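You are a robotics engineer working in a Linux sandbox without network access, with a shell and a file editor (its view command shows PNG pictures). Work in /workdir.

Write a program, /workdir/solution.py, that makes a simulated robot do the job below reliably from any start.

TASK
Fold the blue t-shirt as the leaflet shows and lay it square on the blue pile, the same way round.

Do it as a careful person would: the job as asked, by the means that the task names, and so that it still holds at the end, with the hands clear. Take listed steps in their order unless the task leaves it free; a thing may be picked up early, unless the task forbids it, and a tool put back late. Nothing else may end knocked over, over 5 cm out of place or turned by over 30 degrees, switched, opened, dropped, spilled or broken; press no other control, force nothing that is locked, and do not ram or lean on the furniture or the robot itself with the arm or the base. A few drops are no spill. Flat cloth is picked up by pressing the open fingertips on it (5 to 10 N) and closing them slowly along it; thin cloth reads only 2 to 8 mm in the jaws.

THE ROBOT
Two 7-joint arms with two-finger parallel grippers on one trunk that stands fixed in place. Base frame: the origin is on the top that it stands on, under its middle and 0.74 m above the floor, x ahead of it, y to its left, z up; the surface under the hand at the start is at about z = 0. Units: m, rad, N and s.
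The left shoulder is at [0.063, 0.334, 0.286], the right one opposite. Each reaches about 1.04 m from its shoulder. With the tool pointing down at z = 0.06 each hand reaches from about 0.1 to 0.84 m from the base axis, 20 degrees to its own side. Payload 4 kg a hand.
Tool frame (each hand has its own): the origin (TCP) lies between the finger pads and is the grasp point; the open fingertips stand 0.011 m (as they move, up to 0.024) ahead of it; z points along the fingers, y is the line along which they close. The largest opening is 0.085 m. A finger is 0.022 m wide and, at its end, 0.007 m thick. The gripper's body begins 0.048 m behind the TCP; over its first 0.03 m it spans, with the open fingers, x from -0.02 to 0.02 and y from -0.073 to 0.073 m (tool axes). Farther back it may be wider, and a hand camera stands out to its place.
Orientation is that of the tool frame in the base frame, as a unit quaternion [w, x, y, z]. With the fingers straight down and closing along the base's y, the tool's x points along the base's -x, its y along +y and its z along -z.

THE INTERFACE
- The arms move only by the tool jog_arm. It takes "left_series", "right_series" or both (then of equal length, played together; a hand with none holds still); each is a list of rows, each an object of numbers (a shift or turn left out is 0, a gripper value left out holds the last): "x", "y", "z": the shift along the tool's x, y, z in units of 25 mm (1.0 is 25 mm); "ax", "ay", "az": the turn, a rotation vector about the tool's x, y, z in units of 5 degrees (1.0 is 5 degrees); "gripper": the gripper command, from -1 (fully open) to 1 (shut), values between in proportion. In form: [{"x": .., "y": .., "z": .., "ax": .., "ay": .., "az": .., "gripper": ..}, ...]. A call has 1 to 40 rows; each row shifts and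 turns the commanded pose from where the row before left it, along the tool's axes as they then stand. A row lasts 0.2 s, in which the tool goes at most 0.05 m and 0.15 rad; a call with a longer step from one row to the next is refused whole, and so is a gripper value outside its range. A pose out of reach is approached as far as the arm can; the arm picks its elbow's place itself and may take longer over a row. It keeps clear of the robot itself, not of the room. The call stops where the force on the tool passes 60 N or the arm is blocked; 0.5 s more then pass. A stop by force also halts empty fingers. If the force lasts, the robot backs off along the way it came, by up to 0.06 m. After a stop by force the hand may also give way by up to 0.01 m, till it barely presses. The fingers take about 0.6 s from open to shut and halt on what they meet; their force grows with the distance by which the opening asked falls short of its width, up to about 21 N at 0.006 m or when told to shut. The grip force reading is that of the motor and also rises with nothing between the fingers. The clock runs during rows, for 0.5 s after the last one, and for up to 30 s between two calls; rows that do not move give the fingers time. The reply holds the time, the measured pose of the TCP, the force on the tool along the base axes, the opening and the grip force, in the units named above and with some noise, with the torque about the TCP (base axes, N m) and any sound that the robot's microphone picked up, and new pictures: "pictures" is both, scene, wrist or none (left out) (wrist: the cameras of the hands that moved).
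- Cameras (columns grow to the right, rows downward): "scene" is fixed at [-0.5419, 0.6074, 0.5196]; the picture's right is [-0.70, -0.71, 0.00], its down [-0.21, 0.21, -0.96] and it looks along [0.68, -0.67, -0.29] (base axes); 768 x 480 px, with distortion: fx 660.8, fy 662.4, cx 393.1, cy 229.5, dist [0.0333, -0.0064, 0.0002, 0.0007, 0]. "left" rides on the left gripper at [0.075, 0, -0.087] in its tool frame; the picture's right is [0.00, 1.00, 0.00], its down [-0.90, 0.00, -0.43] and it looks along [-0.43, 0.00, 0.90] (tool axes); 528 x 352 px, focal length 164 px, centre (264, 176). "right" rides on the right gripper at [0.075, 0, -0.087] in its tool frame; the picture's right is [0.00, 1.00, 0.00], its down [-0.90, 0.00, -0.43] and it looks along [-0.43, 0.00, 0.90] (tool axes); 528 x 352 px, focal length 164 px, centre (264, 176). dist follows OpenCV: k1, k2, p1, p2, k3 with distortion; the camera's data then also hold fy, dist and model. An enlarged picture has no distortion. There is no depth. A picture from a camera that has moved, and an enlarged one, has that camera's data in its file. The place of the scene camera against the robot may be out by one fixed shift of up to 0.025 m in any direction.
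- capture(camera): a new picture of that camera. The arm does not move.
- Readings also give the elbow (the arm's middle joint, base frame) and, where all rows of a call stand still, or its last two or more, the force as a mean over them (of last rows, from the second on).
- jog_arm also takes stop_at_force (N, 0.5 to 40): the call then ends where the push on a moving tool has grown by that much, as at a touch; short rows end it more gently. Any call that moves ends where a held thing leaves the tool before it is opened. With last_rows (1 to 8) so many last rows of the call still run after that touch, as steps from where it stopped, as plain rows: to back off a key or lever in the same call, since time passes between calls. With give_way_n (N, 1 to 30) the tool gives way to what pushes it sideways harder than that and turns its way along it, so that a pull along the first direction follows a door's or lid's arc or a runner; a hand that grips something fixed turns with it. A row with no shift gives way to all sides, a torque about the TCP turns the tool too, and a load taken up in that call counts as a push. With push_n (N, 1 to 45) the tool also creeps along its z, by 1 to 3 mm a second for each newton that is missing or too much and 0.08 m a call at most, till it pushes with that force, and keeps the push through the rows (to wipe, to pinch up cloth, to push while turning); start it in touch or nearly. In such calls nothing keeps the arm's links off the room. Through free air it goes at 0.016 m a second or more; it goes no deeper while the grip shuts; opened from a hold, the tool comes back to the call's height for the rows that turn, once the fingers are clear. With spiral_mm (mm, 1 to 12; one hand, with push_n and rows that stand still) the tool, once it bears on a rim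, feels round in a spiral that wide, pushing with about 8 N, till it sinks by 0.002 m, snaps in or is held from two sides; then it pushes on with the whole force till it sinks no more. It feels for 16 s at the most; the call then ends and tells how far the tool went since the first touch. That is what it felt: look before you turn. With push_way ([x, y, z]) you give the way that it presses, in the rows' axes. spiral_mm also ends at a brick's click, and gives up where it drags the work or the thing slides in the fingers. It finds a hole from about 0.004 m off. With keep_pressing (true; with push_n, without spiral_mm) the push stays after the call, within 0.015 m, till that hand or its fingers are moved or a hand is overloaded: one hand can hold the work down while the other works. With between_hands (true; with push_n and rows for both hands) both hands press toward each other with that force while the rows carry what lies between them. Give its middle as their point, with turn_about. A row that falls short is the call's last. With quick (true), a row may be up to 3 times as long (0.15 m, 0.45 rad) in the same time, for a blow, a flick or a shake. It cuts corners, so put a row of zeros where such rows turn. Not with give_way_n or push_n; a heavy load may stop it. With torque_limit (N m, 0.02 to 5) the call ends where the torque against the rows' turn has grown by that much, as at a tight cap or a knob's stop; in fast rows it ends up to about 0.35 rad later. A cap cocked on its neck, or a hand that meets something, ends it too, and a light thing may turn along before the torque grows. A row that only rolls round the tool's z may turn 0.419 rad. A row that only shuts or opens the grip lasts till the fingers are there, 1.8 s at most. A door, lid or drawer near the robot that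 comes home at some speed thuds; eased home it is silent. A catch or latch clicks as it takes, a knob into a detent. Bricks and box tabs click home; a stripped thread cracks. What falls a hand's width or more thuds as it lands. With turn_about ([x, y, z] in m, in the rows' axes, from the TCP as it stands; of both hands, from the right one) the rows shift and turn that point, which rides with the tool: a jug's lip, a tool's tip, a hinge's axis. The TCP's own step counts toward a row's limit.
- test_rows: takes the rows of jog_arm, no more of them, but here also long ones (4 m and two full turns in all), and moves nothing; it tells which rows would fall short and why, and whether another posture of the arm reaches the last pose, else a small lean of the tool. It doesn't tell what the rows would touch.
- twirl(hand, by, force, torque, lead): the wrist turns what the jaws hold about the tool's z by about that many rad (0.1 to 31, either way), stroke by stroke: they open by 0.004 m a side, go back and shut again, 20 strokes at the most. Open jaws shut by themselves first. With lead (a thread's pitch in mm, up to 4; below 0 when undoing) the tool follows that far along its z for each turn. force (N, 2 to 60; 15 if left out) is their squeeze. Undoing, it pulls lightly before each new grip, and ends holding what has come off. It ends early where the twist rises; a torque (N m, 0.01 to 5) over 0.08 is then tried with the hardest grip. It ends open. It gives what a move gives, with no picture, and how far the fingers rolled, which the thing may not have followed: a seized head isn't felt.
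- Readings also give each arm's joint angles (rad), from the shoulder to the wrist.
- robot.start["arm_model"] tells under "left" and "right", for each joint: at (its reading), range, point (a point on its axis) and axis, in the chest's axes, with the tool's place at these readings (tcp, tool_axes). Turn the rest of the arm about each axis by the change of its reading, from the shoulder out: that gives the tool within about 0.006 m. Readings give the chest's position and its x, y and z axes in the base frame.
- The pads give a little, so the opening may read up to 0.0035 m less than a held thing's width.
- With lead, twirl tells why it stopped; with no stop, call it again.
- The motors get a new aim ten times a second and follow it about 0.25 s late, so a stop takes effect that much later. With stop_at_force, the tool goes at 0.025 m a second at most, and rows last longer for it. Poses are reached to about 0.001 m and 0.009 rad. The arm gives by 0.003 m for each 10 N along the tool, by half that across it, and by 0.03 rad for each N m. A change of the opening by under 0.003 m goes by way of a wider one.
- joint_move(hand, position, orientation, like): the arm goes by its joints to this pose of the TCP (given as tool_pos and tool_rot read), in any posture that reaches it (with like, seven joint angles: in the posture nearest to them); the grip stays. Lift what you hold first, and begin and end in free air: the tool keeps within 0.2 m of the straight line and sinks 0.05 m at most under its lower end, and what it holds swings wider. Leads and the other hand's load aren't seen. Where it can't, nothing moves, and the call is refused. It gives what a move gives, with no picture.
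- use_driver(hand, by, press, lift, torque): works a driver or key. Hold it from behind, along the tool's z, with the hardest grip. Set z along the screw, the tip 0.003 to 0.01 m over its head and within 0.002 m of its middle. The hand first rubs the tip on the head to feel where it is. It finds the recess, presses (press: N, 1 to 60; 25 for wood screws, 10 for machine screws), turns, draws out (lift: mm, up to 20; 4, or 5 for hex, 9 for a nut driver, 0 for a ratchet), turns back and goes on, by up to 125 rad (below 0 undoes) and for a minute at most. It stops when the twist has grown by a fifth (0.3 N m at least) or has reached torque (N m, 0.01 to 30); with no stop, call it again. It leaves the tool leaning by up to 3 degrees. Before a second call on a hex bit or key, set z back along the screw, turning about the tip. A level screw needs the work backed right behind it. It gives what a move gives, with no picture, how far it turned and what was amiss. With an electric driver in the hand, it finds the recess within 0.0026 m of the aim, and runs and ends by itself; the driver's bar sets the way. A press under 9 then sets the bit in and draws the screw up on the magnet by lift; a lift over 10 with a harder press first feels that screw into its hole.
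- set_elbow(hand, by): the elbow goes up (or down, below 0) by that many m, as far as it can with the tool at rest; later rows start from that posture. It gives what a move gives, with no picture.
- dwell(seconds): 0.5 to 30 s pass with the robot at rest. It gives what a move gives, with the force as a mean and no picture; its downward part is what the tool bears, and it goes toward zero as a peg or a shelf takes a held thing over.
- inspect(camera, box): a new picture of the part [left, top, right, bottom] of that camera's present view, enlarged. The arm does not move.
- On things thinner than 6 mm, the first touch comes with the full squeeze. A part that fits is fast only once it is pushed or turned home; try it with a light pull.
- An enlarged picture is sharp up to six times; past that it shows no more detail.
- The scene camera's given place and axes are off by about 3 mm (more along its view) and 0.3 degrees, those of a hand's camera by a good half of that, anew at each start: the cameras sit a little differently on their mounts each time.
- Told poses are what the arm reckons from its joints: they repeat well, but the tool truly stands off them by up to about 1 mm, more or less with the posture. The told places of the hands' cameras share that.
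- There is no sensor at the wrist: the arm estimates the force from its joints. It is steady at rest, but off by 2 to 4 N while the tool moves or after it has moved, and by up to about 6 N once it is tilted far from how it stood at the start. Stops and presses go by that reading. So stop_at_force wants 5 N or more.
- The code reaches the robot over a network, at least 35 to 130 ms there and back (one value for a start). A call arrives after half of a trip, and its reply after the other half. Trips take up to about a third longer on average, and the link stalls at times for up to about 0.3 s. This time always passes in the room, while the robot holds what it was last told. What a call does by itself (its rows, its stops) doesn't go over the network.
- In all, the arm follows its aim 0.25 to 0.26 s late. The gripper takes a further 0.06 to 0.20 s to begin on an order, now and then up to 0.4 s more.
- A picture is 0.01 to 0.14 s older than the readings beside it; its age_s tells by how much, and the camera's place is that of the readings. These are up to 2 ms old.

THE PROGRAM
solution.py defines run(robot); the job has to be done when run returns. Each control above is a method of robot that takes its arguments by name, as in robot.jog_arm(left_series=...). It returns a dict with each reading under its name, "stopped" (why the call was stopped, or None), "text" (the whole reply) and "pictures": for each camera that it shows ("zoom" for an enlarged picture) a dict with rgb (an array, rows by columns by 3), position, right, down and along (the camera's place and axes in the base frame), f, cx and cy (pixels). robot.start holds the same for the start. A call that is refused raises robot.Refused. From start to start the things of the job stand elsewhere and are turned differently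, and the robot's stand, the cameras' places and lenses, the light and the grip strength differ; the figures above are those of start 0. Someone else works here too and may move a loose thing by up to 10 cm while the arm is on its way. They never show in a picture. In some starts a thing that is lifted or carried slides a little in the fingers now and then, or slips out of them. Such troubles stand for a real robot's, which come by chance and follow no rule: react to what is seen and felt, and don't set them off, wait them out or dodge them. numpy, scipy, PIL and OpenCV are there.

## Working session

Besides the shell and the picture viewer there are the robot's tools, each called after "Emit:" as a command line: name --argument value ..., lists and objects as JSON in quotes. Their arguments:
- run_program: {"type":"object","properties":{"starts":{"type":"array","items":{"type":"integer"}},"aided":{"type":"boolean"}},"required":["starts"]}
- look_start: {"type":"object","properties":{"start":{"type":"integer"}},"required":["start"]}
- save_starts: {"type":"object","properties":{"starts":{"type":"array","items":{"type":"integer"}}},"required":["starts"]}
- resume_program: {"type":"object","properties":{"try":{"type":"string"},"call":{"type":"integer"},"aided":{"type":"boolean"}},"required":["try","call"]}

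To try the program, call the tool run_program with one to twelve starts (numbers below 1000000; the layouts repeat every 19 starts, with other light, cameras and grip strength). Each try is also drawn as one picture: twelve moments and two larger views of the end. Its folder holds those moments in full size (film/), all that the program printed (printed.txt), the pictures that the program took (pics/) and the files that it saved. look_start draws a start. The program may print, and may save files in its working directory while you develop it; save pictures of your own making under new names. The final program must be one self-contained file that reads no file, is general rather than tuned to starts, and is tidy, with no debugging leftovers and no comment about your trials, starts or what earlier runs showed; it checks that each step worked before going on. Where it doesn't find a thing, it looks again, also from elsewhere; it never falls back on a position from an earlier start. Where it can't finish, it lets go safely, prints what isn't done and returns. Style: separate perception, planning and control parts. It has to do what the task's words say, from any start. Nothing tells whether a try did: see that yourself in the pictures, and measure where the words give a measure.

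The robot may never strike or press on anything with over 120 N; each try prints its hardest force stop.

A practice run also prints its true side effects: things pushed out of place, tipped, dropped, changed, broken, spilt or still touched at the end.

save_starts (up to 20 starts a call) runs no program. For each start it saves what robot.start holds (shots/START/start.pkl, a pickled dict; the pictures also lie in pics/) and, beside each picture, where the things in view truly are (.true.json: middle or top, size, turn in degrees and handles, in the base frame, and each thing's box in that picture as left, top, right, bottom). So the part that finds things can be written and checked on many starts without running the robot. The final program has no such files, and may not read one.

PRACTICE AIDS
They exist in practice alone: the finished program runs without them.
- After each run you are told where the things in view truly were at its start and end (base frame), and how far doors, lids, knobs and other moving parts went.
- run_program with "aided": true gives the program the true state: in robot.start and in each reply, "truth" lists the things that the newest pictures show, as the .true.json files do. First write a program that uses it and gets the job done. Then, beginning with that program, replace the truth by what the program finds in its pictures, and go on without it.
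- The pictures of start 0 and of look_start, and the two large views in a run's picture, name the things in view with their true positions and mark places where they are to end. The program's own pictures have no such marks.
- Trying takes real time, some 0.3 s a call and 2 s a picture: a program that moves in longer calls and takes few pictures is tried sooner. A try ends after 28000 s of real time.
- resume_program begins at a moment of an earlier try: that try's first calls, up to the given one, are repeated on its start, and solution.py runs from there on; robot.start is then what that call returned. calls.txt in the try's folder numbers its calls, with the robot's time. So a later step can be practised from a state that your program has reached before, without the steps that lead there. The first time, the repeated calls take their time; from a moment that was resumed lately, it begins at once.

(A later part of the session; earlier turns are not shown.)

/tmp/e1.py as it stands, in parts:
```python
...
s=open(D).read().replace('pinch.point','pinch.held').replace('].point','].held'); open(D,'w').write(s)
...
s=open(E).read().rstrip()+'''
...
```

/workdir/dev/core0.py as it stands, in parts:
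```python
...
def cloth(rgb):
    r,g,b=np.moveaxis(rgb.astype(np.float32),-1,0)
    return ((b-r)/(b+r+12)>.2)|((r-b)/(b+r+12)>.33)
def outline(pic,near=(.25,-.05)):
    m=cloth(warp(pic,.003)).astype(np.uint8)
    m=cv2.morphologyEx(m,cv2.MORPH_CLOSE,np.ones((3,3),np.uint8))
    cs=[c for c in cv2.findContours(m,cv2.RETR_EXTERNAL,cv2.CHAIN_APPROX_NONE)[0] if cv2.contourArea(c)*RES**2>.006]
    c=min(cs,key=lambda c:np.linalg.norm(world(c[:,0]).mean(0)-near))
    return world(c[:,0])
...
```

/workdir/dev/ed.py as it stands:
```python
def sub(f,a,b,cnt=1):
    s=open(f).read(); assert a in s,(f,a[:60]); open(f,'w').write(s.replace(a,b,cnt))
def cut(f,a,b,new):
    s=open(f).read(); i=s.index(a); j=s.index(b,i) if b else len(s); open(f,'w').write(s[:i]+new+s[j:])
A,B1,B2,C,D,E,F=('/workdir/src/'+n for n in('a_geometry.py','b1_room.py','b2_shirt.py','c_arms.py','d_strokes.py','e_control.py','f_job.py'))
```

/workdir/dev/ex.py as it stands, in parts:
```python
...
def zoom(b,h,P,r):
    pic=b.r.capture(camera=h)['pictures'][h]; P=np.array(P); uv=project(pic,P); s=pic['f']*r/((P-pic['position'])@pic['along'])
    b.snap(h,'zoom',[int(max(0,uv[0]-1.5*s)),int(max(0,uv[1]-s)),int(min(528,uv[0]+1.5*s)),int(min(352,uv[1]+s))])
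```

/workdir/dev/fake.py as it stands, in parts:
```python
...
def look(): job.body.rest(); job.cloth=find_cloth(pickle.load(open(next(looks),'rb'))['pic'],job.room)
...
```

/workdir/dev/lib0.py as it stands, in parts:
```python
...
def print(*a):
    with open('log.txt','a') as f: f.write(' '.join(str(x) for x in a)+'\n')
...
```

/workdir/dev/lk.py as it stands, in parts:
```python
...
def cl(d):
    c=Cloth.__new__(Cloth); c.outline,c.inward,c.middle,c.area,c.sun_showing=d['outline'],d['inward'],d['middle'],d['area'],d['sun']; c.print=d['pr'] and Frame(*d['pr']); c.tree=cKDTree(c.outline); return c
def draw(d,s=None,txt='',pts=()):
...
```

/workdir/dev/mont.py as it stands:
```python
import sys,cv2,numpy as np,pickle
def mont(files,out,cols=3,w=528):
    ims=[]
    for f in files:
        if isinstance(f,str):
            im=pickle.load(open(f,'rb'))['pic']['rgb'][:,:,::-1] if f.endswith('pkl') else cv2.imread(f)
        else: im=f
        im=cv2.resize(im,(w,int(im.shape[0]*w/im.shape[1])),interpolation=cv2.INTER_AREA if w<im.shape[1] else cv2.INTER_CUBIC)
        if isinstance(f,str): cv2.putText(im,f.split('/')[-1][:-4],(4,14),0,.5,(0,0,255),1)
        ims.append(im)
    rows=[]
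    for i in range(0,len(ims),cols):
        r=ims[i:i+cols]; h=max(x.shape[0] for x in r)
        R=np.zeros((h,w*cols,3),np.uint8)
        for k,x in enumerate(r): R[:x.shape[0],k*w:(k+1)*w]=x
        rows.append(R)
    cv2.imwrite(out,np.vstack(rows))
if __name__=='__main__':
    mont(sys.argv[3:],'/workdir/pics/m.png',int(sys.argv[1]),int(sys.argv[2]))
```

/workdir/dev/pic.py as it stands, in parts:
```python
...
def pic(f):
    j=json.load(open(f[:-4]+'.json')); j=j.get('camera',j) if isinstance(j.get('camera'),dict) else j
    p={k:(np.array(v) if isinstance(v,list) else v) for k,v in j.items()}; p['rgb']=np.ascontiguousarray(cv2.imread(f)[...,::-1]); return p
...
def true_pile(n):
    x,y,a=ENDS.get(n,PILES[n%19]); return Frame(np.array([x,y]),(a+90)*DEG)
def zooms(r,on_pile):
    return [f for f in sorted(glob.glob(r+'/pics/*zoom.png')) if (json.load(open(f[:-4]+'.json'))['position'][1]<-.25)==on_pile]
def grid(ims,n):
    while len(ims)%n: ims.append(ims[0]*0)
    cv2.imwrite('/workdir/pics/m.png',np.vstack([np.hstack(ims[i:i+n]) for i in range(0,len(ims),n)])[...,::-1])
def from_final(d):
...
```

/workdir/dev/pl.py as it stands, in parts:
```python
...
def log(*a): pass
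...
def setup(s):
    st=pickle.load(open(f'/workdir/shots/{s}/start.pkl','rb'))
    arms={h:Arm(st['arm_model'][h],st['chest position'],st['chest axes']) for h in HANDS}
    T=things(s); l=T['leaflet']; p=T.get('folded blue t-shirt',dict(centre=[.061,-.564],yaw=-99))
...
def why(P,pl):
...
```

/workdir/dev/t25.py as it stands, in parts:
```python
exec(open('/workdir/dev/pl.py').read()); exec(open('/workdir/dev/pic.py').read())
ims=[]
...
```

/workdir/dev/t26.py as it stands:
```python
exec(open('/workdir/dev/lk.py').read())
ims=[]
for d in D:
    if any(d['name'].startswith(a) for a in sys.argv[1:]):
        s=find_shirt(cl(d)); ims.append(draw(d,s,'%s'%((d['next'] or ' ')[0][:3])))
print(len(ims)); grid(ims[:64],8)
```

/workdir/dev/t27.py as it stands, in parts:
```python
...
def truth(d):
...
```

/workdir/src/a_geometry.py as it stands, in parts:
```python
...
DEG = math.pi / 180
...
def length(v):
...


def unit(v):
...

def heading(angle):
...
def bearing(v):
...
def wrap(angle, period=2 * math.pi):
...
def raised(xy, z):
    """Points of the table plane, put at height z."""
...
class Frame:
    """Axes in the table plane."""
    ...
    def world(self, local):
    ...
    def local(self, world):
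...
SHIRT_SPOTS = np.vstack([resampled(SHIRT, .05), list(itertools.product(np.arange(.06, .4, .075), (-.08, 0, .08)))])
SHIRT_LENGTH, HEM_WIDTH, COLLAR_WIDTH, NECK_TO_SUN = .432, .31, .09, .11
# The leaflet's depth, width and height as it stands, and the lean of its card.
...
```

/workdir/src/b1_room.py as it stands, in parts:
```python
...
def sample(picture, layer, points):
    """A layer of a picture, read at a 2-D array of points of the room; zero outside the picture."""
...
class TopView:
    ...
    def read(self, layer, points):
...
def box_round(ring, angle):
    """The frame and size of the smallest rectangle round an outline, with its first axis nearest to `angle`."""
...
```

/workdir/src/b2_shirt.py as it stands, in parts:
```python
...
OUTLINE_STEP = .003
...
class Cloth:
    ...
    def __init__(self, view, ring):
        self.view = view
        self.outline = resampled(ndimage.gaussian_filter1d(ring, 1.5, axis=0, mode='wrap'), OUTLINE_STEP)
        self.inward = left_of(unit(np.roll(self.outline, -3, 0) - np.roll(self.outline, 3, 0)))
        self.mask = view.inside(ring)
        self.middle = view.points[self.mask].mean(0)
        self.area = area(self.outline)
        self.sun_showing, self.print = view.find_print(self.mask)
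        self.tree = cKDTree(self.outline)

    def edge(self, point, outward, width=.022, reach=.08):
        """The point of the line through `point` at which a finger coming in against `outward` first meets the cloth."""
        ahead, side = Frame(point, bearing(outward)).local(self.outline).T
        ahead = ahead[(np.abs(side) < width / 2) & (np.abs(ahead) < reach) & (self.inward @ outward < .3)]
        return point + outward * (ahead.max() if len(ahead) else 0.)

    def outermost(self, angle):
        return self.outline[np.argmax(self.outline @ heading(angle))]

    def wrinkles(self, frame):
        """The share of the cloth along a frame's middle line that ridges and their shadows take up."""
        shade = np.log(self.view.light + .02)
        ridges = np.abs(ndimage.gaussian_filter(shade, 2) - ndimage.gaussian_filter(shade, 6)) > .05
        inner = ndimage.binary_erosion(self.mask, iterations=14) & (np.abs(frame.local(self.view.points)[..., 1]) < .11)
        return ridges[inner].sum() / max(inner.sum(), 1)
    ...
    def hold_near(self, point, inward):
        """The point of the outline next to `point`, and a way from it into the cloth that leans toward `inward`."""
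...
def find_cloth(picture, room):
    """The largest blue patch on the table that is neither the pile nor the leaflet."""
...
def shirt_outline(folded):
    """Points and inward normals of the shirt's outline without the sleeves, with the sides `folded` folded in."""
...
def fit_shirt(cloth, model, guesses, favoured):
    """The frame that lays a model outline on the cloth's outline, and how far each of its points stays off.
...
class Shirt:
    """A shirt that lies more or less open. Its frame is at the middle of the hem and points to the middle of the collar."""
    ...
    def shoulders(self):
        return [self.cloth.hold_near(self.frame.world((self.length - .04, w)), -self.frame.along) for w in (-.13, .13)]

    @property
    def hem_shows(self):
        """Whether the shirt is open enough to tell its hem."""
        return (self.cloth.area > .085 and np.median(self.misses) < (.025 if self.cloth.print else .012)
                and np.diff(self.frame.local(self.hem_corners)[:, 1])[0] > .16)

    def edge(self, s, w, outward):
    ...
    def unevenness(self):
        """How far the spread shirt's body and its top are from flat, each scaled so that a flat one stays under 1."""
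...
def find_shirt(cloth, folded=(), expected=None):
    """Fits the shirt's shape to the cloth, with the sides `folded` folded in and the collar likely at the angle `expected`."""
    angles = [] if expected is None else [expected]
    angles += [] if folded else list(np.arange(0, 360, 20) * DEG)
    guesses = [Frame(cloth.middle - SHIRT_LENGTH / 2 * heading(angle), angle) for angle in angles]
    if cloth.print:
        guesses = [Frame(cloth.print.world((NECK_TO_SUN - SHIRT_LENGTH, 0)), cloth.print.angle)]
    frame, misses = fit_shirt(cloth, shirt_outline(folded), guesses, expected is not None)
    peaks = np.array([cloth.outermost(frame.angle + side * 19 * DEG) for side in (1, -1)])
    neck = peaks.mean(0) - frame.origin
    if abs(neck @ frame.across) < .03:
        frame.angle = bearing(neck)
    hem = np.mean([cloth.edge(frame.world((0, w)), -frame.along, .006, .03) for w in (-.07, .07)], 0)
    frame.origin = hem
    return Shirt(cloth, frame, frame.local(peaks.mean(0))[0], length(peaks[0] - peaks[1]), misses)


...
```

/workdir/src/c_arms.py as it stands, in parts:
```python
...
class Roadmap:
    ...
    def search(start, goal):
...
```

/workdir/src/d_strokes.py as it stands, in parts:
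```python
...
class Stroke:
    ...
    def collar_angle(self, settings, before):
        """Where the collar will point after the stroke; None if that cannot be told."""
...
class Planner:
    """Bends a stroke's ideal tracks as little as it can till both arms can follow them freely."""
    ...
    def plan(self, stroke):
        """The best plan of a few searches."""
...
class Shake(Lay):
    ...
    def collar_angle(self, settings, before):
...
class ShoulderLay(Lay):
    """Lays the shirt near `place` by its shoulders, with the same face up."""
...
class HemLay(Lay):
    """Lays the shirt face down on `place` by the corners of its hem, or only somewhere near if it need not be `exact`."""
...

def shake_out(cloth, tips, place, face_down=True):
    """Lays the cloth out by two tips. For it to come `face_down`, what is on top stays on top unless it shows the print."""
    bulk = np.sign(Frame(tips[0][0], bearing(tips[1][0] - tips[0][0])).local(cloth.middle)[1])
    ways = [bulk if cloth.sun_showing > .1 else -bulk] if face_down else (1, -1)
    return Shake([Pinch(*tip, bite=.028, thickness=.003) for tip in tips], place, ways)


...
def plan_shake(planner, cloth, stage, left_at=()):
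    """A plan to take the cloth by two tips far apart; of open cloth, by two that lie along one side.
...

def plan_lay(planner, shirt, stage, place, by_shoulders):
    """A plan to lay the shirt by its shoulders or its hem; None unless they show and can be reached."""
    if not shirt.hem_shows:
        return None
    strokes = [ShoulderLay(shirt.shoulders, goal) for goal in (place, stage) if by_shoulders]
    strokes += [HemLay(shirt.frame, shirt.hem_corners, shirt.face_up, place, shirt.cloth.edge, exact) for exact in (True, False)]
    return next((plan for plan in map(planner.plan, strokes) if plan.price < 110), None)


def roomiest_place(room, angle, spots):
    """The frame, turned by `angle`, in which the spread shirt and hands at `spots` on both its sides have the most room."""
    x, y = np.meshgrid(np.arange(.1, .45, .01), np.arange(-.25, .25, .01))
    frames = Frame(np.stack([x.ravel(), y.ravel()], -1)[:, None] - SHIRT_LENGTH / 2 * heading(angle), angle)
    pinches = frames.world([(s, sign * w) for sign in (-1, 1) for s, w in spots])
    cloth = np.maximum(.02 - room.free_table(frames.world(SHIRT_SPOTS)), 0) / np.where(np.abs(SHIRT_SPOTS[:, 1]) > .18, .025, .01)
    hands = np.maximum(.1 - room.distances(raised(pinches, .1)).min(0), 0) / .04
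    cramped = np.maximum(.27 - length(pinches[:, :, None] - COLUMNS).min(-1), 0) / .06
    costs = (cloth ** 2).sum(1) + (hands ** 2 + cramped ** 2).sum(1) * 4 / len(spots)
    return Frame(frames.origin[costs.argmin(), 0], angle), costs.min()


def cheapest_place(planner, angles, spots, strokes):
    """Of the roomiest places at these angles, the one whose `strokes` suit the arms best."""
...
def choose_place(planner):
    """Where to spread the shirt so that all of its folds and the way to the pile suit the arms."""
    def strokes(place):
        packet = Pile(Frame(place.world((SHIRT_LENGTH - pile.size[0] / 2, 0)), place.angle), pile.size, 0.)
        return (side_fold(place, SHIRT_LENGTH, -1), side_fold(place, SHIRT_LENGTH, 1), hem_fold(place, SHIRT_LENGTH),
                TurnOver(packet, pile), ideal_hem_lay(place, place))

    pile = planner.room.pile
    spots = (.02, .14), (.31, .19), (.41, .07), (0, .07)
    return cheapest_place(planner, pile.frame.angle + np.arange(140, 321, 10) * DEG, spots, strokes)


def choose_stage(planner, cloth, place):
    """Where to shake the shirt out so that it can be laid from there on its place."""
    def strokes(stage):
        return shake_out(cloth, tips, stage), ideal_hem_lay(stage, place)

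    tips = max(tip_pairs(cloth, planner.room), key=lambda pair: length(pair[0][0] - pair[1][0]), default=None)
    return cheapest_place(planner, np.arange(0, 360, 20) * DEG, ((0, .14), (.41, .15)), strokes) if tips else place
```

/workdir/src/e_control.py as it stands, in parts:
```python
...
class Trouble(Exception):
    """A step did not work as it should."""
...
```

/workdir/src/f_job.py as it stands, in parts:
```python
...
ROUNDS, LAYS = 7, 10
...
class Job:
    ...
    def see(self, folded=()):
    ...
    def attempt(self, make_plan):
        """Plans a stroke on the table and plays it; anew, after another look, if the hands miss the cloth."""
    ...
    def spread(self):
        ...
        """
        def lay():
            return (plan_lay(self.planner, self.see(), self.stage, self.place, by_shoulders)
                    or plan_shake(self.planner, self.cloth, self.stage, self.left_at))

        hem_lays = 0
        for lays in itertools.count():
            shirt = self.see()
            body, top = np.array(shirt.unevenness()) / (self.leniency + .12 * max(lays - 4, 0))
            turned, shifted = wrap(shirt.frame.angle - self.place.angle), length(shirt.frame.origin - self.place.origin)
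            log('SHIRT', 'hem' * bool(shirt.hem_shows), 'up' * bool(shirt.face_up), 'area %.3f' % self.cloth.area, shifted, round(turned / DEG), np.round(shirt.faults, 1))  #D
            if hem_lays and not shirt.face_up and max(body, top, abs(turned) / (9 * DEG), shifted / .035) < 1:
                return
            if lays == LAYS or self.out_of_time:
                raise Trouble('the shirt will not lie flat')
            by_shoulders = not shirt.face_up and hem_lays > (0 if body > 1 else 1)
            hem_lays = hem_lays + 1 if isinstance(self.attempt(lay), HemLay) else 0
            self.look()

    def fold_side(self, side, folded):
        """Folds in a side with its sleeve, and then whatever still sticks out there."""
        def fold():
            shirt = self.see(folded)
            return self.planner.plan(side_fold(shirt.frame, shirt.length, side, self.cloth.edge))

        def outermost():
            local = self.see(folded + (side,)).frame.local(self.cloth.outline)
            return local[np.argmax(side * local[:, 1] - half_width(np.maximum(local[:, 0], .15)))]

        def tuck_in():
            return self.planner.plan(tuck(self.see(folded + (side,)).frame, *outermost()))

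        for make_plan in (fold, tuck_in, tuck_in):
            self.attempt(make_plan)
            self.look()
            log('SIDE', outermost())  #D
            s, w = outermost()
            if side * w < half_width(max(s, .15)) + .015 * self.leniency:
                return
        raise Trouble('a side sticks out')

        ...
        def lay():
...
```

```bash
cd /workdir && cat dev/ed.py && python - <<'E'
exec(open('/workdir/dev/ed.py').read())
sub(B2,'''        self.tree = cKDTree(self.outline)

''','''        self.tree = cKDTree(self.outline)

    @functools.cached_property
    def neck(self):
        """The frame at the neckline, pointing out of it, if that shows as a round bay between two sloping shoulders."""
        ways, bays = np.unwrap(bearing(np.tile(-self.inward, (2, 1)))), []
        for half in (.045, .051, .057, .063):
            run = np.arange(-half - .06, half + .061, OUTLINE_STEP)
            slopes = np.sign(run) * np.interp(np.abs(run) - half, (-half, -.009, .009, .06), (0, -570 * half, 32, 18)) * DEG
            misfits = np.lib.stride_tricks.sliding_window_view(ways, len(run)) - slopes
            best = misfits.std(1).argmin()
            bays.append((misfits[best].std(), Frame(self.outline[(best + len(run) // 2) % len(self.outline)], misfits[best].mean())))
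        misfit, frame = min(bays, key=lambda bay: bay[0])
        return frame if misfit < 10.5 * DEG else None

''')
E
sed -i '/^C=\[/,$d' dev/t27.py && cat >> dev/t27.py <<'E'
C=[(d,cl(d),truth(d)) for d in D]
if __name__=='__main__':
    print(sum(bool(c.neck) for d,c,t in C),len(C))
    print([(d['name'],round(wrap(c.neck.angle-t)/DEG)) for d,c,t in C if c.neck and abs(wrap(c.neck.angle-t))>20*DEG])
    print([(d['name'],round(wrap(c.neck.angle-find_shirt(c).frame.angle)/DEG)) for d,c,t in C if c.neck and abs(wrap(c.neck.angle-find_shirt(c).frame.angle))>15*DEG])
E
python dev/t27.py; python dev/t26.py 038_258 038_246
```

```text
def sub(f,a,b,cnt=1):
    s=open(f).read(); assert a in s,(f,a[:60]); open(f,'w').write(s.replace(a,b,cnt))
def cut(f,a,b,new):
    s=open(f).read(); i=s.index(a); j=s.index(b,i) if b else len(s); open(f,'w').write(s[:i]+new+s[j:])
A,B1,B2,C,D,E,F=('/workdir/src/'+n for n in('a_geometry.py','b1_room.py','b2_shirt.py','c_arms.py','d_strokes.py','e_control.py','f_job.py'))
145 297
[('030_57/10', 22), ('032_85/30', -21), ('032_86/6', 32), ('038_258/471', 151)]
[('030_57/10', 24), ('030_67/6', 61), ('032_81/22', 25), ('032_85/10', 59), ('032_85/14', -35), ('032_85/18', 45), ('032_85/22', 44), ('032_85/26', 49), ('032_85/30', 44), ('032_86/6', 162), ('036_105/6', -35), ('036_105/10', -25), ('036_105/14', 61), ('037_124/6', 55), ('037_124/10', 145), ('038_236/275', -178), ('038_238/049', 59), ('038_238/077', 150), ('038_238/132', -61), ('038_238/157', 146), ('038_238/183', 73), ('038_238/208', 58), ('038_238/231', -61), ('038_238/257', 141), ('038_238/283', -45), ('038_238/287', -45), ('038_238/309', 59), ('038_258/281', -16)]
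19
```

View /workdir/pics/m.png

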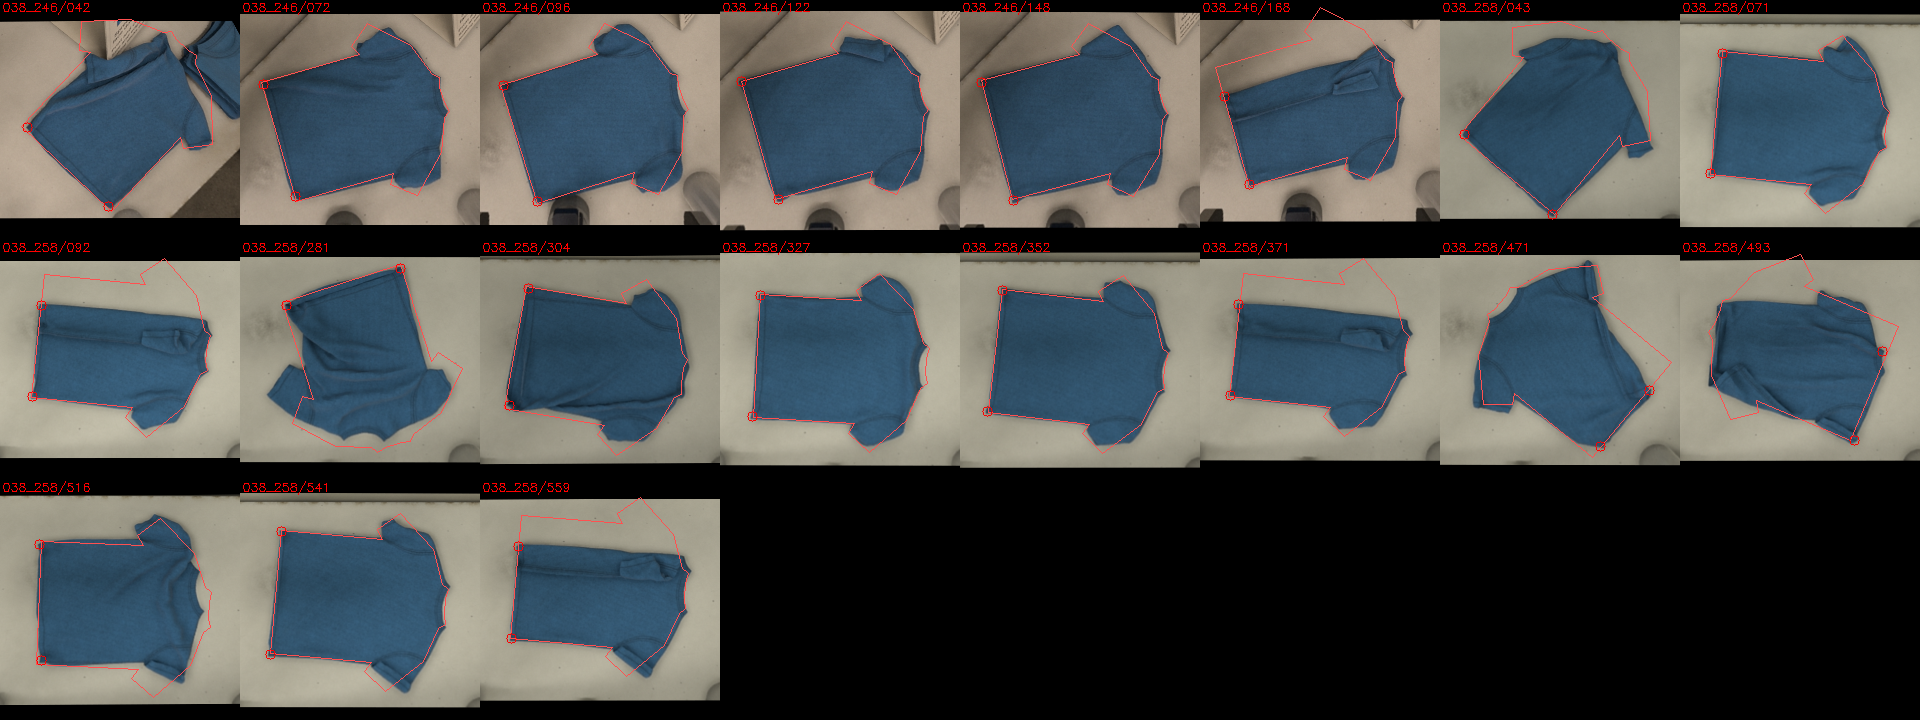

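```bash
cd /workdir && python - <<'E'
exec(open('/workdir/dev/ed.py').read())
sub(B2,'''    frame, misses = fit_shirt(cloth, shirt_outline(folded), guesses, expected is not None)
''','''    if neck := not folded and cloth.neck:
        up = unit(neck.along + unit(neck.origin - cloth.middle))
        guesses = [Frame(neck.origin - NECK_TO_HEM * up, bearing(up))]
    frame, misses = fit_shirt(cloth, shirt_outline(folded), guesses, expected is not None)
    if neck and abs(frame.local(neck.origin)[1]) > .05:
        return Shirt(cloth, guesses[0], SHIRT_LENGTH, COLLAR_WIDTH, math.inf * misses)
''')
sub(A,'''SHIRT_LENGTH, HEM_WIDTH, COLLAR_WIDTH, NECK_TO_SUN = .432, .31, .09, .11''','''SHIRT_LENGTH, HEM_WIDTH, COLLAR_WIDTH, NECK_TO_SUN, NECK_TO_HEM = .432, .31, .09, .11, .41''')
sub(B2,'''        return (self.cloth.area > .085 and np.median(self.misses) < (.025 if self.cloth.print else .012)
                and np.diff(self.frame.local(self.hem_corners)[:, 1])[0] > .16)
''','''        s, w = self.frame.local(self.hem_corners).T
        return (self.cloth.area > .085 and np.median(self.misses) < (.025 if self.cloth.print or self.cloth.neck else .012)
                and w[1] - w[0] > .16 and s.max() < .1)
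''')
E
cat > dev/t28.py <<'E'
exec(open('/workdir/dev/lk.py').read())
ims=[]
for d in D:
    c=cl(d); s=find_shirt(c)
    if c.neck and (not s.hem_shows or d['name'].startswith(('038_238','037_124/6','037_124/10','032_85','032_86/6','036_105','038_236/275','038_258/281'))): ims.append(draw(d,s,'%s'%((d['next'] or ' ')[0][:3]),[c.outline[c.tree.query(s.frame.world((s.length-.04,w)))[1]] for w in(-.13,.13)]))
    elif not s.hem_shows and c.area>.085: ims.append(draw(d,s,'NO'))
print(len(ims)); grid(ims[:64],8)
E
python dev/t28.py
```

```text
38
```

View /workdir/pics/m.png

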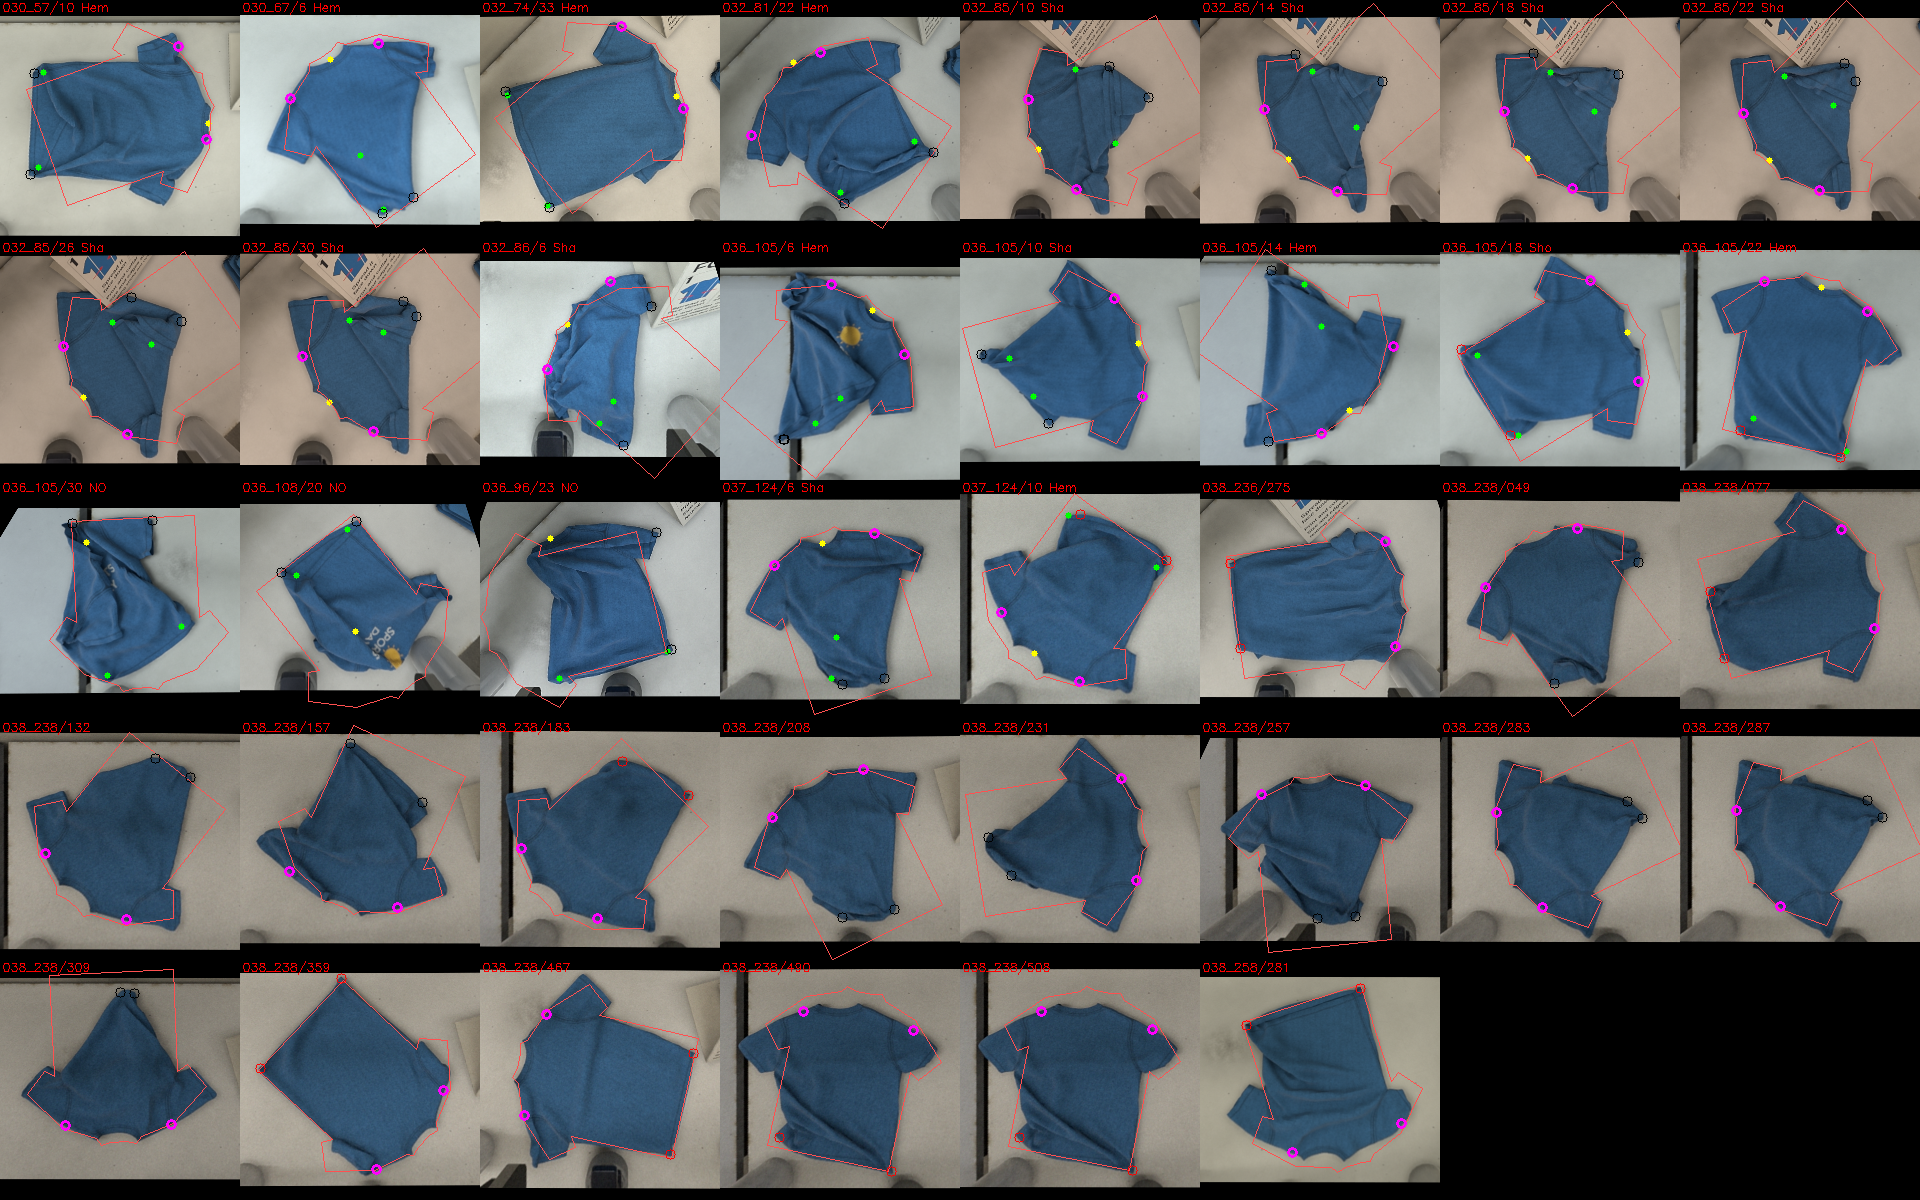

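```bash
cd /workdir && python - <<'E'
exec(open('/workdir/dev/ed.py').read())
sub(B2,'''    if neck := not folded and cloth.neck:
        up = unit(neck.along + unit(neck.origin - cloth.middle))
        guesses = [Frame(neck.origin - NECK_TO_HEM * up, bearing(up))]
''','''    if cloth.neck and not folded:
        up = unit(cloth.neck.along + unit(cloth.neck.origin - cloth.middle))
        guesses = [Frame(cloth.neck.origin - NECK_TO_HEM * up, bearing(up))]
''')
sub(B2,'''    if neck and abs(frame.local(neck.origin)[1]) > .05:
        return Shirt(cloth, guesses[0], SHIRT_LENGTH, COLLAR_WIDTH, math.inf * misses)
''','')
cut(D,'def plan_lay(','def roomiest_place','''def shoulder_lays(shirt, places):
    return [ShoulderLay(shirt.shoulders, place) for place in places if shirt.hem_shows or shirt.cloth.neck]


def hem_lays(shirt, place):
    return [HemLay(shirt.frame, shirt.hem_corners, shirt.face_up, place, shirt.cloth.edge, exact)
            for exact in (True, False) if shirt.hem_shows]


''')
cut(F,'        def lay():\n            return (plan_lay','    def fold_side','''        def lay():
            seen = self.see()
            by_hem, by_shoulders = hem_lays(seen, self.place), shoulder_lays(seen, (self.place, self.stage))
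            if shoulders_first:
                strokes = by_shoulders + by_hem
            else:
                strokes = by_hem + by_shoulders * bool(seen.cloth.neck and done[-2:] != [ShoulderLay] * 2)
            return (next((plan for plan in map(self.planner.plan, strokes) if plan.price < 110), None)
                    or plan_shake(self.planner, self.cloth, self.stage, self.left_at))

        done = []
        while True:
            shirt = self.see()
            body, top = np.array(shirt.unevenness()) / (self.leniency + .12 * max(done.count(HemLay) - 2, 0))
            turned, shifted = wrap(shirt.frame.angle - self.place.angle), length(shirt.frame.origin - self.place.origin)
            log('SHIRT', 'hem' * bool(shirt.hem_shows), 'up' * bool(shirt.face_up), 'area %.3f' % self.cloth.area, shifted, round(turned / DEG), np.round(shirt.faults, 1))  #D
            laid = done[-1:] == [HemLay] and not shirt.face_up
            if laid and max(body, top, abs(turned) / (9 * DEG), shifted / .035) < 1:
                return
            if len(done) == LAYS or self.out_of_time:
                raise Trouble('the shirt will not lie flat')
            shoulders_first = laid and (body > 1 or done[-2:] == [HemLay] * 2)
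            done.append(type(self.attempt(lay)))
            self.look()

''')
E
cat > dev/t29.py <<'E'
exec(open('/workdir/dev/lk.py').read())
for d in D:
    c=cl(d); s=find_shirt(c)
    if c.neck and abs(s.frame.local(c.neck.origin)[1])>.03: print(d['name'],s.frame.local(c.neck.origin),s.hem_shows)
d='038_start238';P,place=from_final(d); stage=Frame(np.array((.28,.21))-.216*heading(240*DEG),240*DEG)
for f in zooms('runs/'+d,False):
    if f[-12:-9] not in('049','132','157','208','231','257','283','309','440','467','490'): continue
    c=find_cloth(pic(f),P.room); s=find_shirt(c); print(f[-12:-9],round(s.frame.angle/DEG),end=' ')
    for k in shoulder_lays(s,(place,stage)):
        pl=P.search(k,rounds=Planner.ROUGH_ROUNDS); print('| %.0f to %.0f'%(pl.price,k.collar_angle(pl.settings,0)/DEG%360),why(P,pl),end=' ')
    print(flush=True)
E
time python dev/t29.py
```

```text
030_57/10 [0.424 0.075] True
030_71/22 [0.407 0.035] True
032_74/33 [0.397 0.086] True
036_105/6 [0.391 0.087] False
036_105/10 [0.4   0.062] False
036_105/14 [ 0.401 -0.06 ] False
037_116/27 [0.378 0.047] True
038_238/049 [ 0.403 -0.041] False
038_238/208 [ 0.387 -0.075] False
038_238/231 [0.384 0.071] False
038_238/257 [0.387 0.099] False
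038_238/490 [0.371 0.051] True
038_238/508 [0.372 0.05 ] True
038_258/281 [ 0.372 -0.057] True
049 37 | 383 to 246 l:leaf2@20 l:q4 0.07@1 r:trunk10@18 r:wall013@4 r:q4 0.08@21 r:q6 0.03@5 r:far0.988@12 arms13@22 | 71 to 274 l:leaf19@21 l:q4 0.07@1 r:wall017@4 r:far0.983@12 arms19@22 
132 141 | 32 to 243 l:trunk13@19 l:q4 0.08@1 r:leaf12@21 arms14@22 | 7 to 240 l:trunk18@21 l:q4 0.07@18 r:wall019@13 r:far0.982@12 arms20@5 
157 156 | 21 to 240 l:trunk18@21 l:q4 0.07@18 r:wall018@13 r:far0.981@12 | 12 to 240 l:trunk17@17 l:q4 0.08@18 r:wall018@13 r:far0.983@12 arms20@22 
208 54 | 969 to 236 l:trunk6@19 r:leaf9@21 r:q4 0.08@21 r:q6 0.06@4 r:far0.984@12 arms-38@5 | 1270 to 226 l:trunk10@21 l:q4 0.06@19 r:trunk15@17 r:wall010@5 r:q6 -0.05@4 r:far0.993@5 arms-42@5 
231 -111 | 14 to 244 l:trunk17@20 r:leaf20@21 r:far0.982@12 | 7 to 239 l:trunk20@21 l:q4 0.08@18 r:wall020@13 r:q4 0.08@21 r:far0.982@12 
257 -16 | 17 to 244 l:wall019@11 r:trunk18@21 r:far0.982@12 arms19@22 | 8 to 244 l:wall019@13 r:trunk19@16 r:wall020@5 r:far0.982@12 arms20@14 
283 115 | 58 to 246 l:trunk9@19 l:q4 0.08@1 r:wall016@13 r:leaf15@21 r:q6 0.05@5 r:far0.987@12 arms13@22 | 19 to 235 l:trunk18@21 l:q4 0.08@19 r:trunk19@4 r:wall018@13 r:q4 0.08@21 r:far0.983@12 arms20@4 
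309 -177 | 20 to 244 l:trunk15@20 l:q4 0.06@1 r:leaf17@21 r:far0.983@12 arms15@22 | 7 to 238 l:trunk19@21 l:q4 0.08@18 r:wall020@13 r:far0.982@12 
440 -17 | 15 to 251 l:leaf19@21 r:trunk19@19 r:wall019@4 r:q4 0.08@21 r:far0.982@13 arms19@22 | 38 to 246 l:wall019@13 r:wall016@4 r:far0.986@13 arms18@22 
467 77 | 152 to 219 l:trunk8@20 l:q6 0.08@22 r:wall010@13 r:leaf14@19 r:q4 0.07@20 r:q6 0.07@5 r:far0.989@12 arms18@2 | 189 to 201 l:trunk17@21 l:wall019@8 l:q4 0.06@19 r:trunk11@3 r:wall010@13 r:q4 0.05@20 r:q6 0.03@5 arms20@22 
490 -12 | 86 to 243 l:wall019@10 l:leaf7@20 r:trunk8@20 r:wall012@4 r:q4 0.07@21 r:far0.984@12 arms12@22 | 331 to 257 r:trunk19@19 r:wall0-5@4 r:far0.988@12 arms15@14 
real	0m31.177s
user	0m30.914s
sys	0m0.480s
```

```bash
cd /workdir && python - <<'E'
exec(open('/workdir/dev/ed.py').read())
sub(B2,'''        return [self.cloth.hold_near(self.frame.world((self.length - .04, w)), -self.frame.along) for w in (-.13, .13)]
''','''        neck = Frame(self.frame.world((self.length - .015, 0)), self.frame.angle) if self.hem_shows else self.cloth.neck
        return [self.cloth.hold_near(neck.world((-.025, w)), -neck.along) for w in (-.13, .13)]
''')
sub(D,'''def shoulder_lays(shirt, places):
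    return [ShoulderLay(shirt.shoulders, place) for place in places if shirt.hem_shows or shirt.cloth.neck]
''','''def shoulder_lays(shirt, place, stage, room):
    """Lays by the shoulders, if these can be told. The last is for a shirt that cannot be turned so far at once."""
    halfway, _ = roomiest_place(room, place.angle + wrap(shirt.frame.angle - place.angle) / 2, LAY_SPOTS)
    return [ShoulderLay(shirt.shoulders, goal) for goal in (place, stage, halfway) if shirt.hem_shows or shirt.cloth.neck]
''')
sub(D,'''def hem_lays(shirt, place):
''','''def hem_lays(shirt, place):
    """Lays by the hem, if that can be told."""
''')
sub(D,'''np.arange(0, 360, 20) * DEG, ((0, .14), (.41, .15)), strokes)''','''np.arange(0, 360, 20) * DEG, LAY_SPOTS, strokes)''')
sub(D,'''    spots = (.02, .14), (.31, .19), (.41, .07), (0, .07)
    return cheapest_place(planner, pile.frame.angle + np.arange(140, 321, 10) * DEG, spots, strokes)''','''    return cheapest_place(planner, pile.frame.angle + np.arange(140, 321, 10) * DEG, FOLD_SPOTS, strokes)''')
sub(D,'''def shake_out(cloth''','''# Where the hands need room on each side of the shirt, to lay it and to fold it.
LAY_SPOTS = (0, .14), (.41, .15)
FOLD_SPOTS = (.02, .14), (.31, .19), (.41, .07), (0, .07)


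def shake_out(cloth''')
sub(F,'''shoulder_lays(seen, (self.place, self.stage))''','''shoulder_lays(seen, self.place, self.stage, self.room)''')
E
sed -i 's/shoulder_lays(s,(place,stage))/shoulder_lays(s,place,stage,P.room)/; s/not in(.049.*: continue/not in("049","208","467","490"): continue/; /^for d in D/,+2d' dev/t29.py; python dev/t29.py
cat > dev/t30.py <<'E'
# last three table looks before each turn-over and the following pile views
exec(open('/workdir/dev/pl.py').read()); exec(open('/workdir/dev/pic.py').read())
ims=[]; px=300
for a in sys.argv[1:]:
    d,*ns=a.split(':'); n=int(d[-3:]); st,arms,room=setup(n%19)
    for k in ns:
        p=pic('runs/%s/pics/%03d_zoom.png'%(d,int(k)))
        if p['position'][1]<-.25: F=true_pile(n); z=.075; R=.17
        else:
            c=find_cloth(p,room); F,size=box_round(c.outline,260*DEG); z=.01; R=.17 if size.max()<.3 else .24
        g=np.linspace(R,-R,px); im=np.ascontiguousarray(sample(p,p['rgb'],raised(F.world(np.stack(np.meshgrid(g,g,indexing='ij'),-1)),z)))
        im=np.clip(im*1.3,0,255).astype(np.uint8)
        to=lambda l:np.round((R-np.array(l)[:,::-1])/2/R*(px-1)).astype(np.int32); sq=np.array([(1,1),(1,-1),(-1,-1),(-1,1)])
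        cv2.polylines(im,[to(sq*(.1145 if R<.2 else .216,.0945))],True,(255,0,0),1)
        cv2.putText(im,'%d/%s'%(n,k),(3,14),0,.5,(255,0,0),1); ims.append(im)
grid(ims,6)
E
python - <<'E'
exec(open('/workdir/dev/pl.py').read()); exec(open('/workdir/dev/pic.py').read())
for r in sorted(glob.glob('runs/038*')):
    P=set(zooms(r,True)); print(r[-3:],' '.join(f[-12:-9]+'P'*(f in P) for f in sorted(glob.glob(r+'/pics/*zoom.png'))))
E
```

```text
049 37 | 111 to 248 l:leaf10@20 r:trunk11@18 r:wall010@4 r:q4 0.07@21 r:q6 0.08@5 r:far0.986@12 arms16@21 | 1009 to 221 l:trunk2@20 l:q4 0.03@18 r:trunk17@16 r:wall011@5 r:q4 0.06@21 r:q6 0.06@4 r:far1.005@4 arms-34@4 | 82 to 299 l:wall018@22 r:wall018@4 r:leaf14@21 r:q4 0.06@19 r:q6 0.08@5 r:far0.984@12 arms18@13 
208 54 | 83 to 253 l:leaf17@20 r:trunk21@19 r:wall019@4 r:q4 0.07@21 r:q6 0.05@5 r:far0.983@12 arms12@13 | 175 to 265 l:q4 0.06@1 r:trunk15@20 r:wall05@4 r:q6 0.06@5 r:far0.993@12 arms16@13 | 1610 to 136 l:wall011@5 l:q4 0.06@20 l:far0.988@7 r:trunk15@22 r:far0.999@0 arms-70@4 
467 77 | 152 to 219 l:trunk8@20 l:q6 0.08@22 r:wall010@13 r:leaf14@19 r:q4 0.07@20 r:q6 0.07@5 r:far0.989@12 arms18@2 | 189 to 201 l:trunk17@21 l:wall019@8 l:q4 0.06@19 r:trunk11@3 r:wall010@13 r:q4 0.05@20 r:q6 0.03@5 arms20@22 | 11 to 130 l:wall020@11 l:q4 0.08@19 r:trunk19@2 arms20@0 
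490 -12 | 86 to 243 l:wall019@10 l:leaf7@20 r:trunk8@20 r:wall012@4 r:q4 0.07@21 r:far0.984@12 arms12@22 | 331 to 257 r:trunk19@19 r:wall0-5@4 r:far0.988@12 arms15@14 | 5 to 279 r:leaf20@22 r:q4 0.08@20 arms19@13 
228 009P 013 041 069 089 109 132 134P 153P
230 013P 017 050 080 100 119 139 141P 160P
231 010P 014 045 075 101 128 155 174 192 214 216P 236P 247P
232 013P 017 047 075 101 127 145 164 183 185P 203P
236 009P 013 040 068 094 123 143 163 183 185P 203P 210P 232 254 275 297 322 345 370 389 408 427 429P 446P
238 009P 013 049 077 106 132 157 183 208 231 257 283 287 309 334 359 379 397 411 415 440 467 490 508 533
240 010P 014 043 069 089 108 128 130P 149P
241 009P 013 036 066 091 114 140 158 177 196 198P 216P 226P
242 009P 013 043 068 095 121 147 170 197 214 234 252 254P 272P
244 013P 017 046 072 096 122 142 162 167 189 215 236 259 278 296 314 316P 333P
246 009P 014 042 072 096 122 148 168 189 210 212P 230P 241P
258 009P 013 043 071 092 112 133 135P 155P 169P 176P 190P 204P 219P 240 255 281 304 327 352 371 389 412 414P 419 421 445 471 493 516 541 559 578 598 600P 618P 629P
```

```bash
cd /workdir && python dev/t30.py 038_start246:168:189:210:230:241 038_start244:162 038_start258:112:133:155:169:389:412 038_start236:163:183:203:408:427:446 038_start241:177:196:216:226 038_start258:618:629 038_start231:192:214:236:247 038_start228:132:153
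```

```text
(no output)
```

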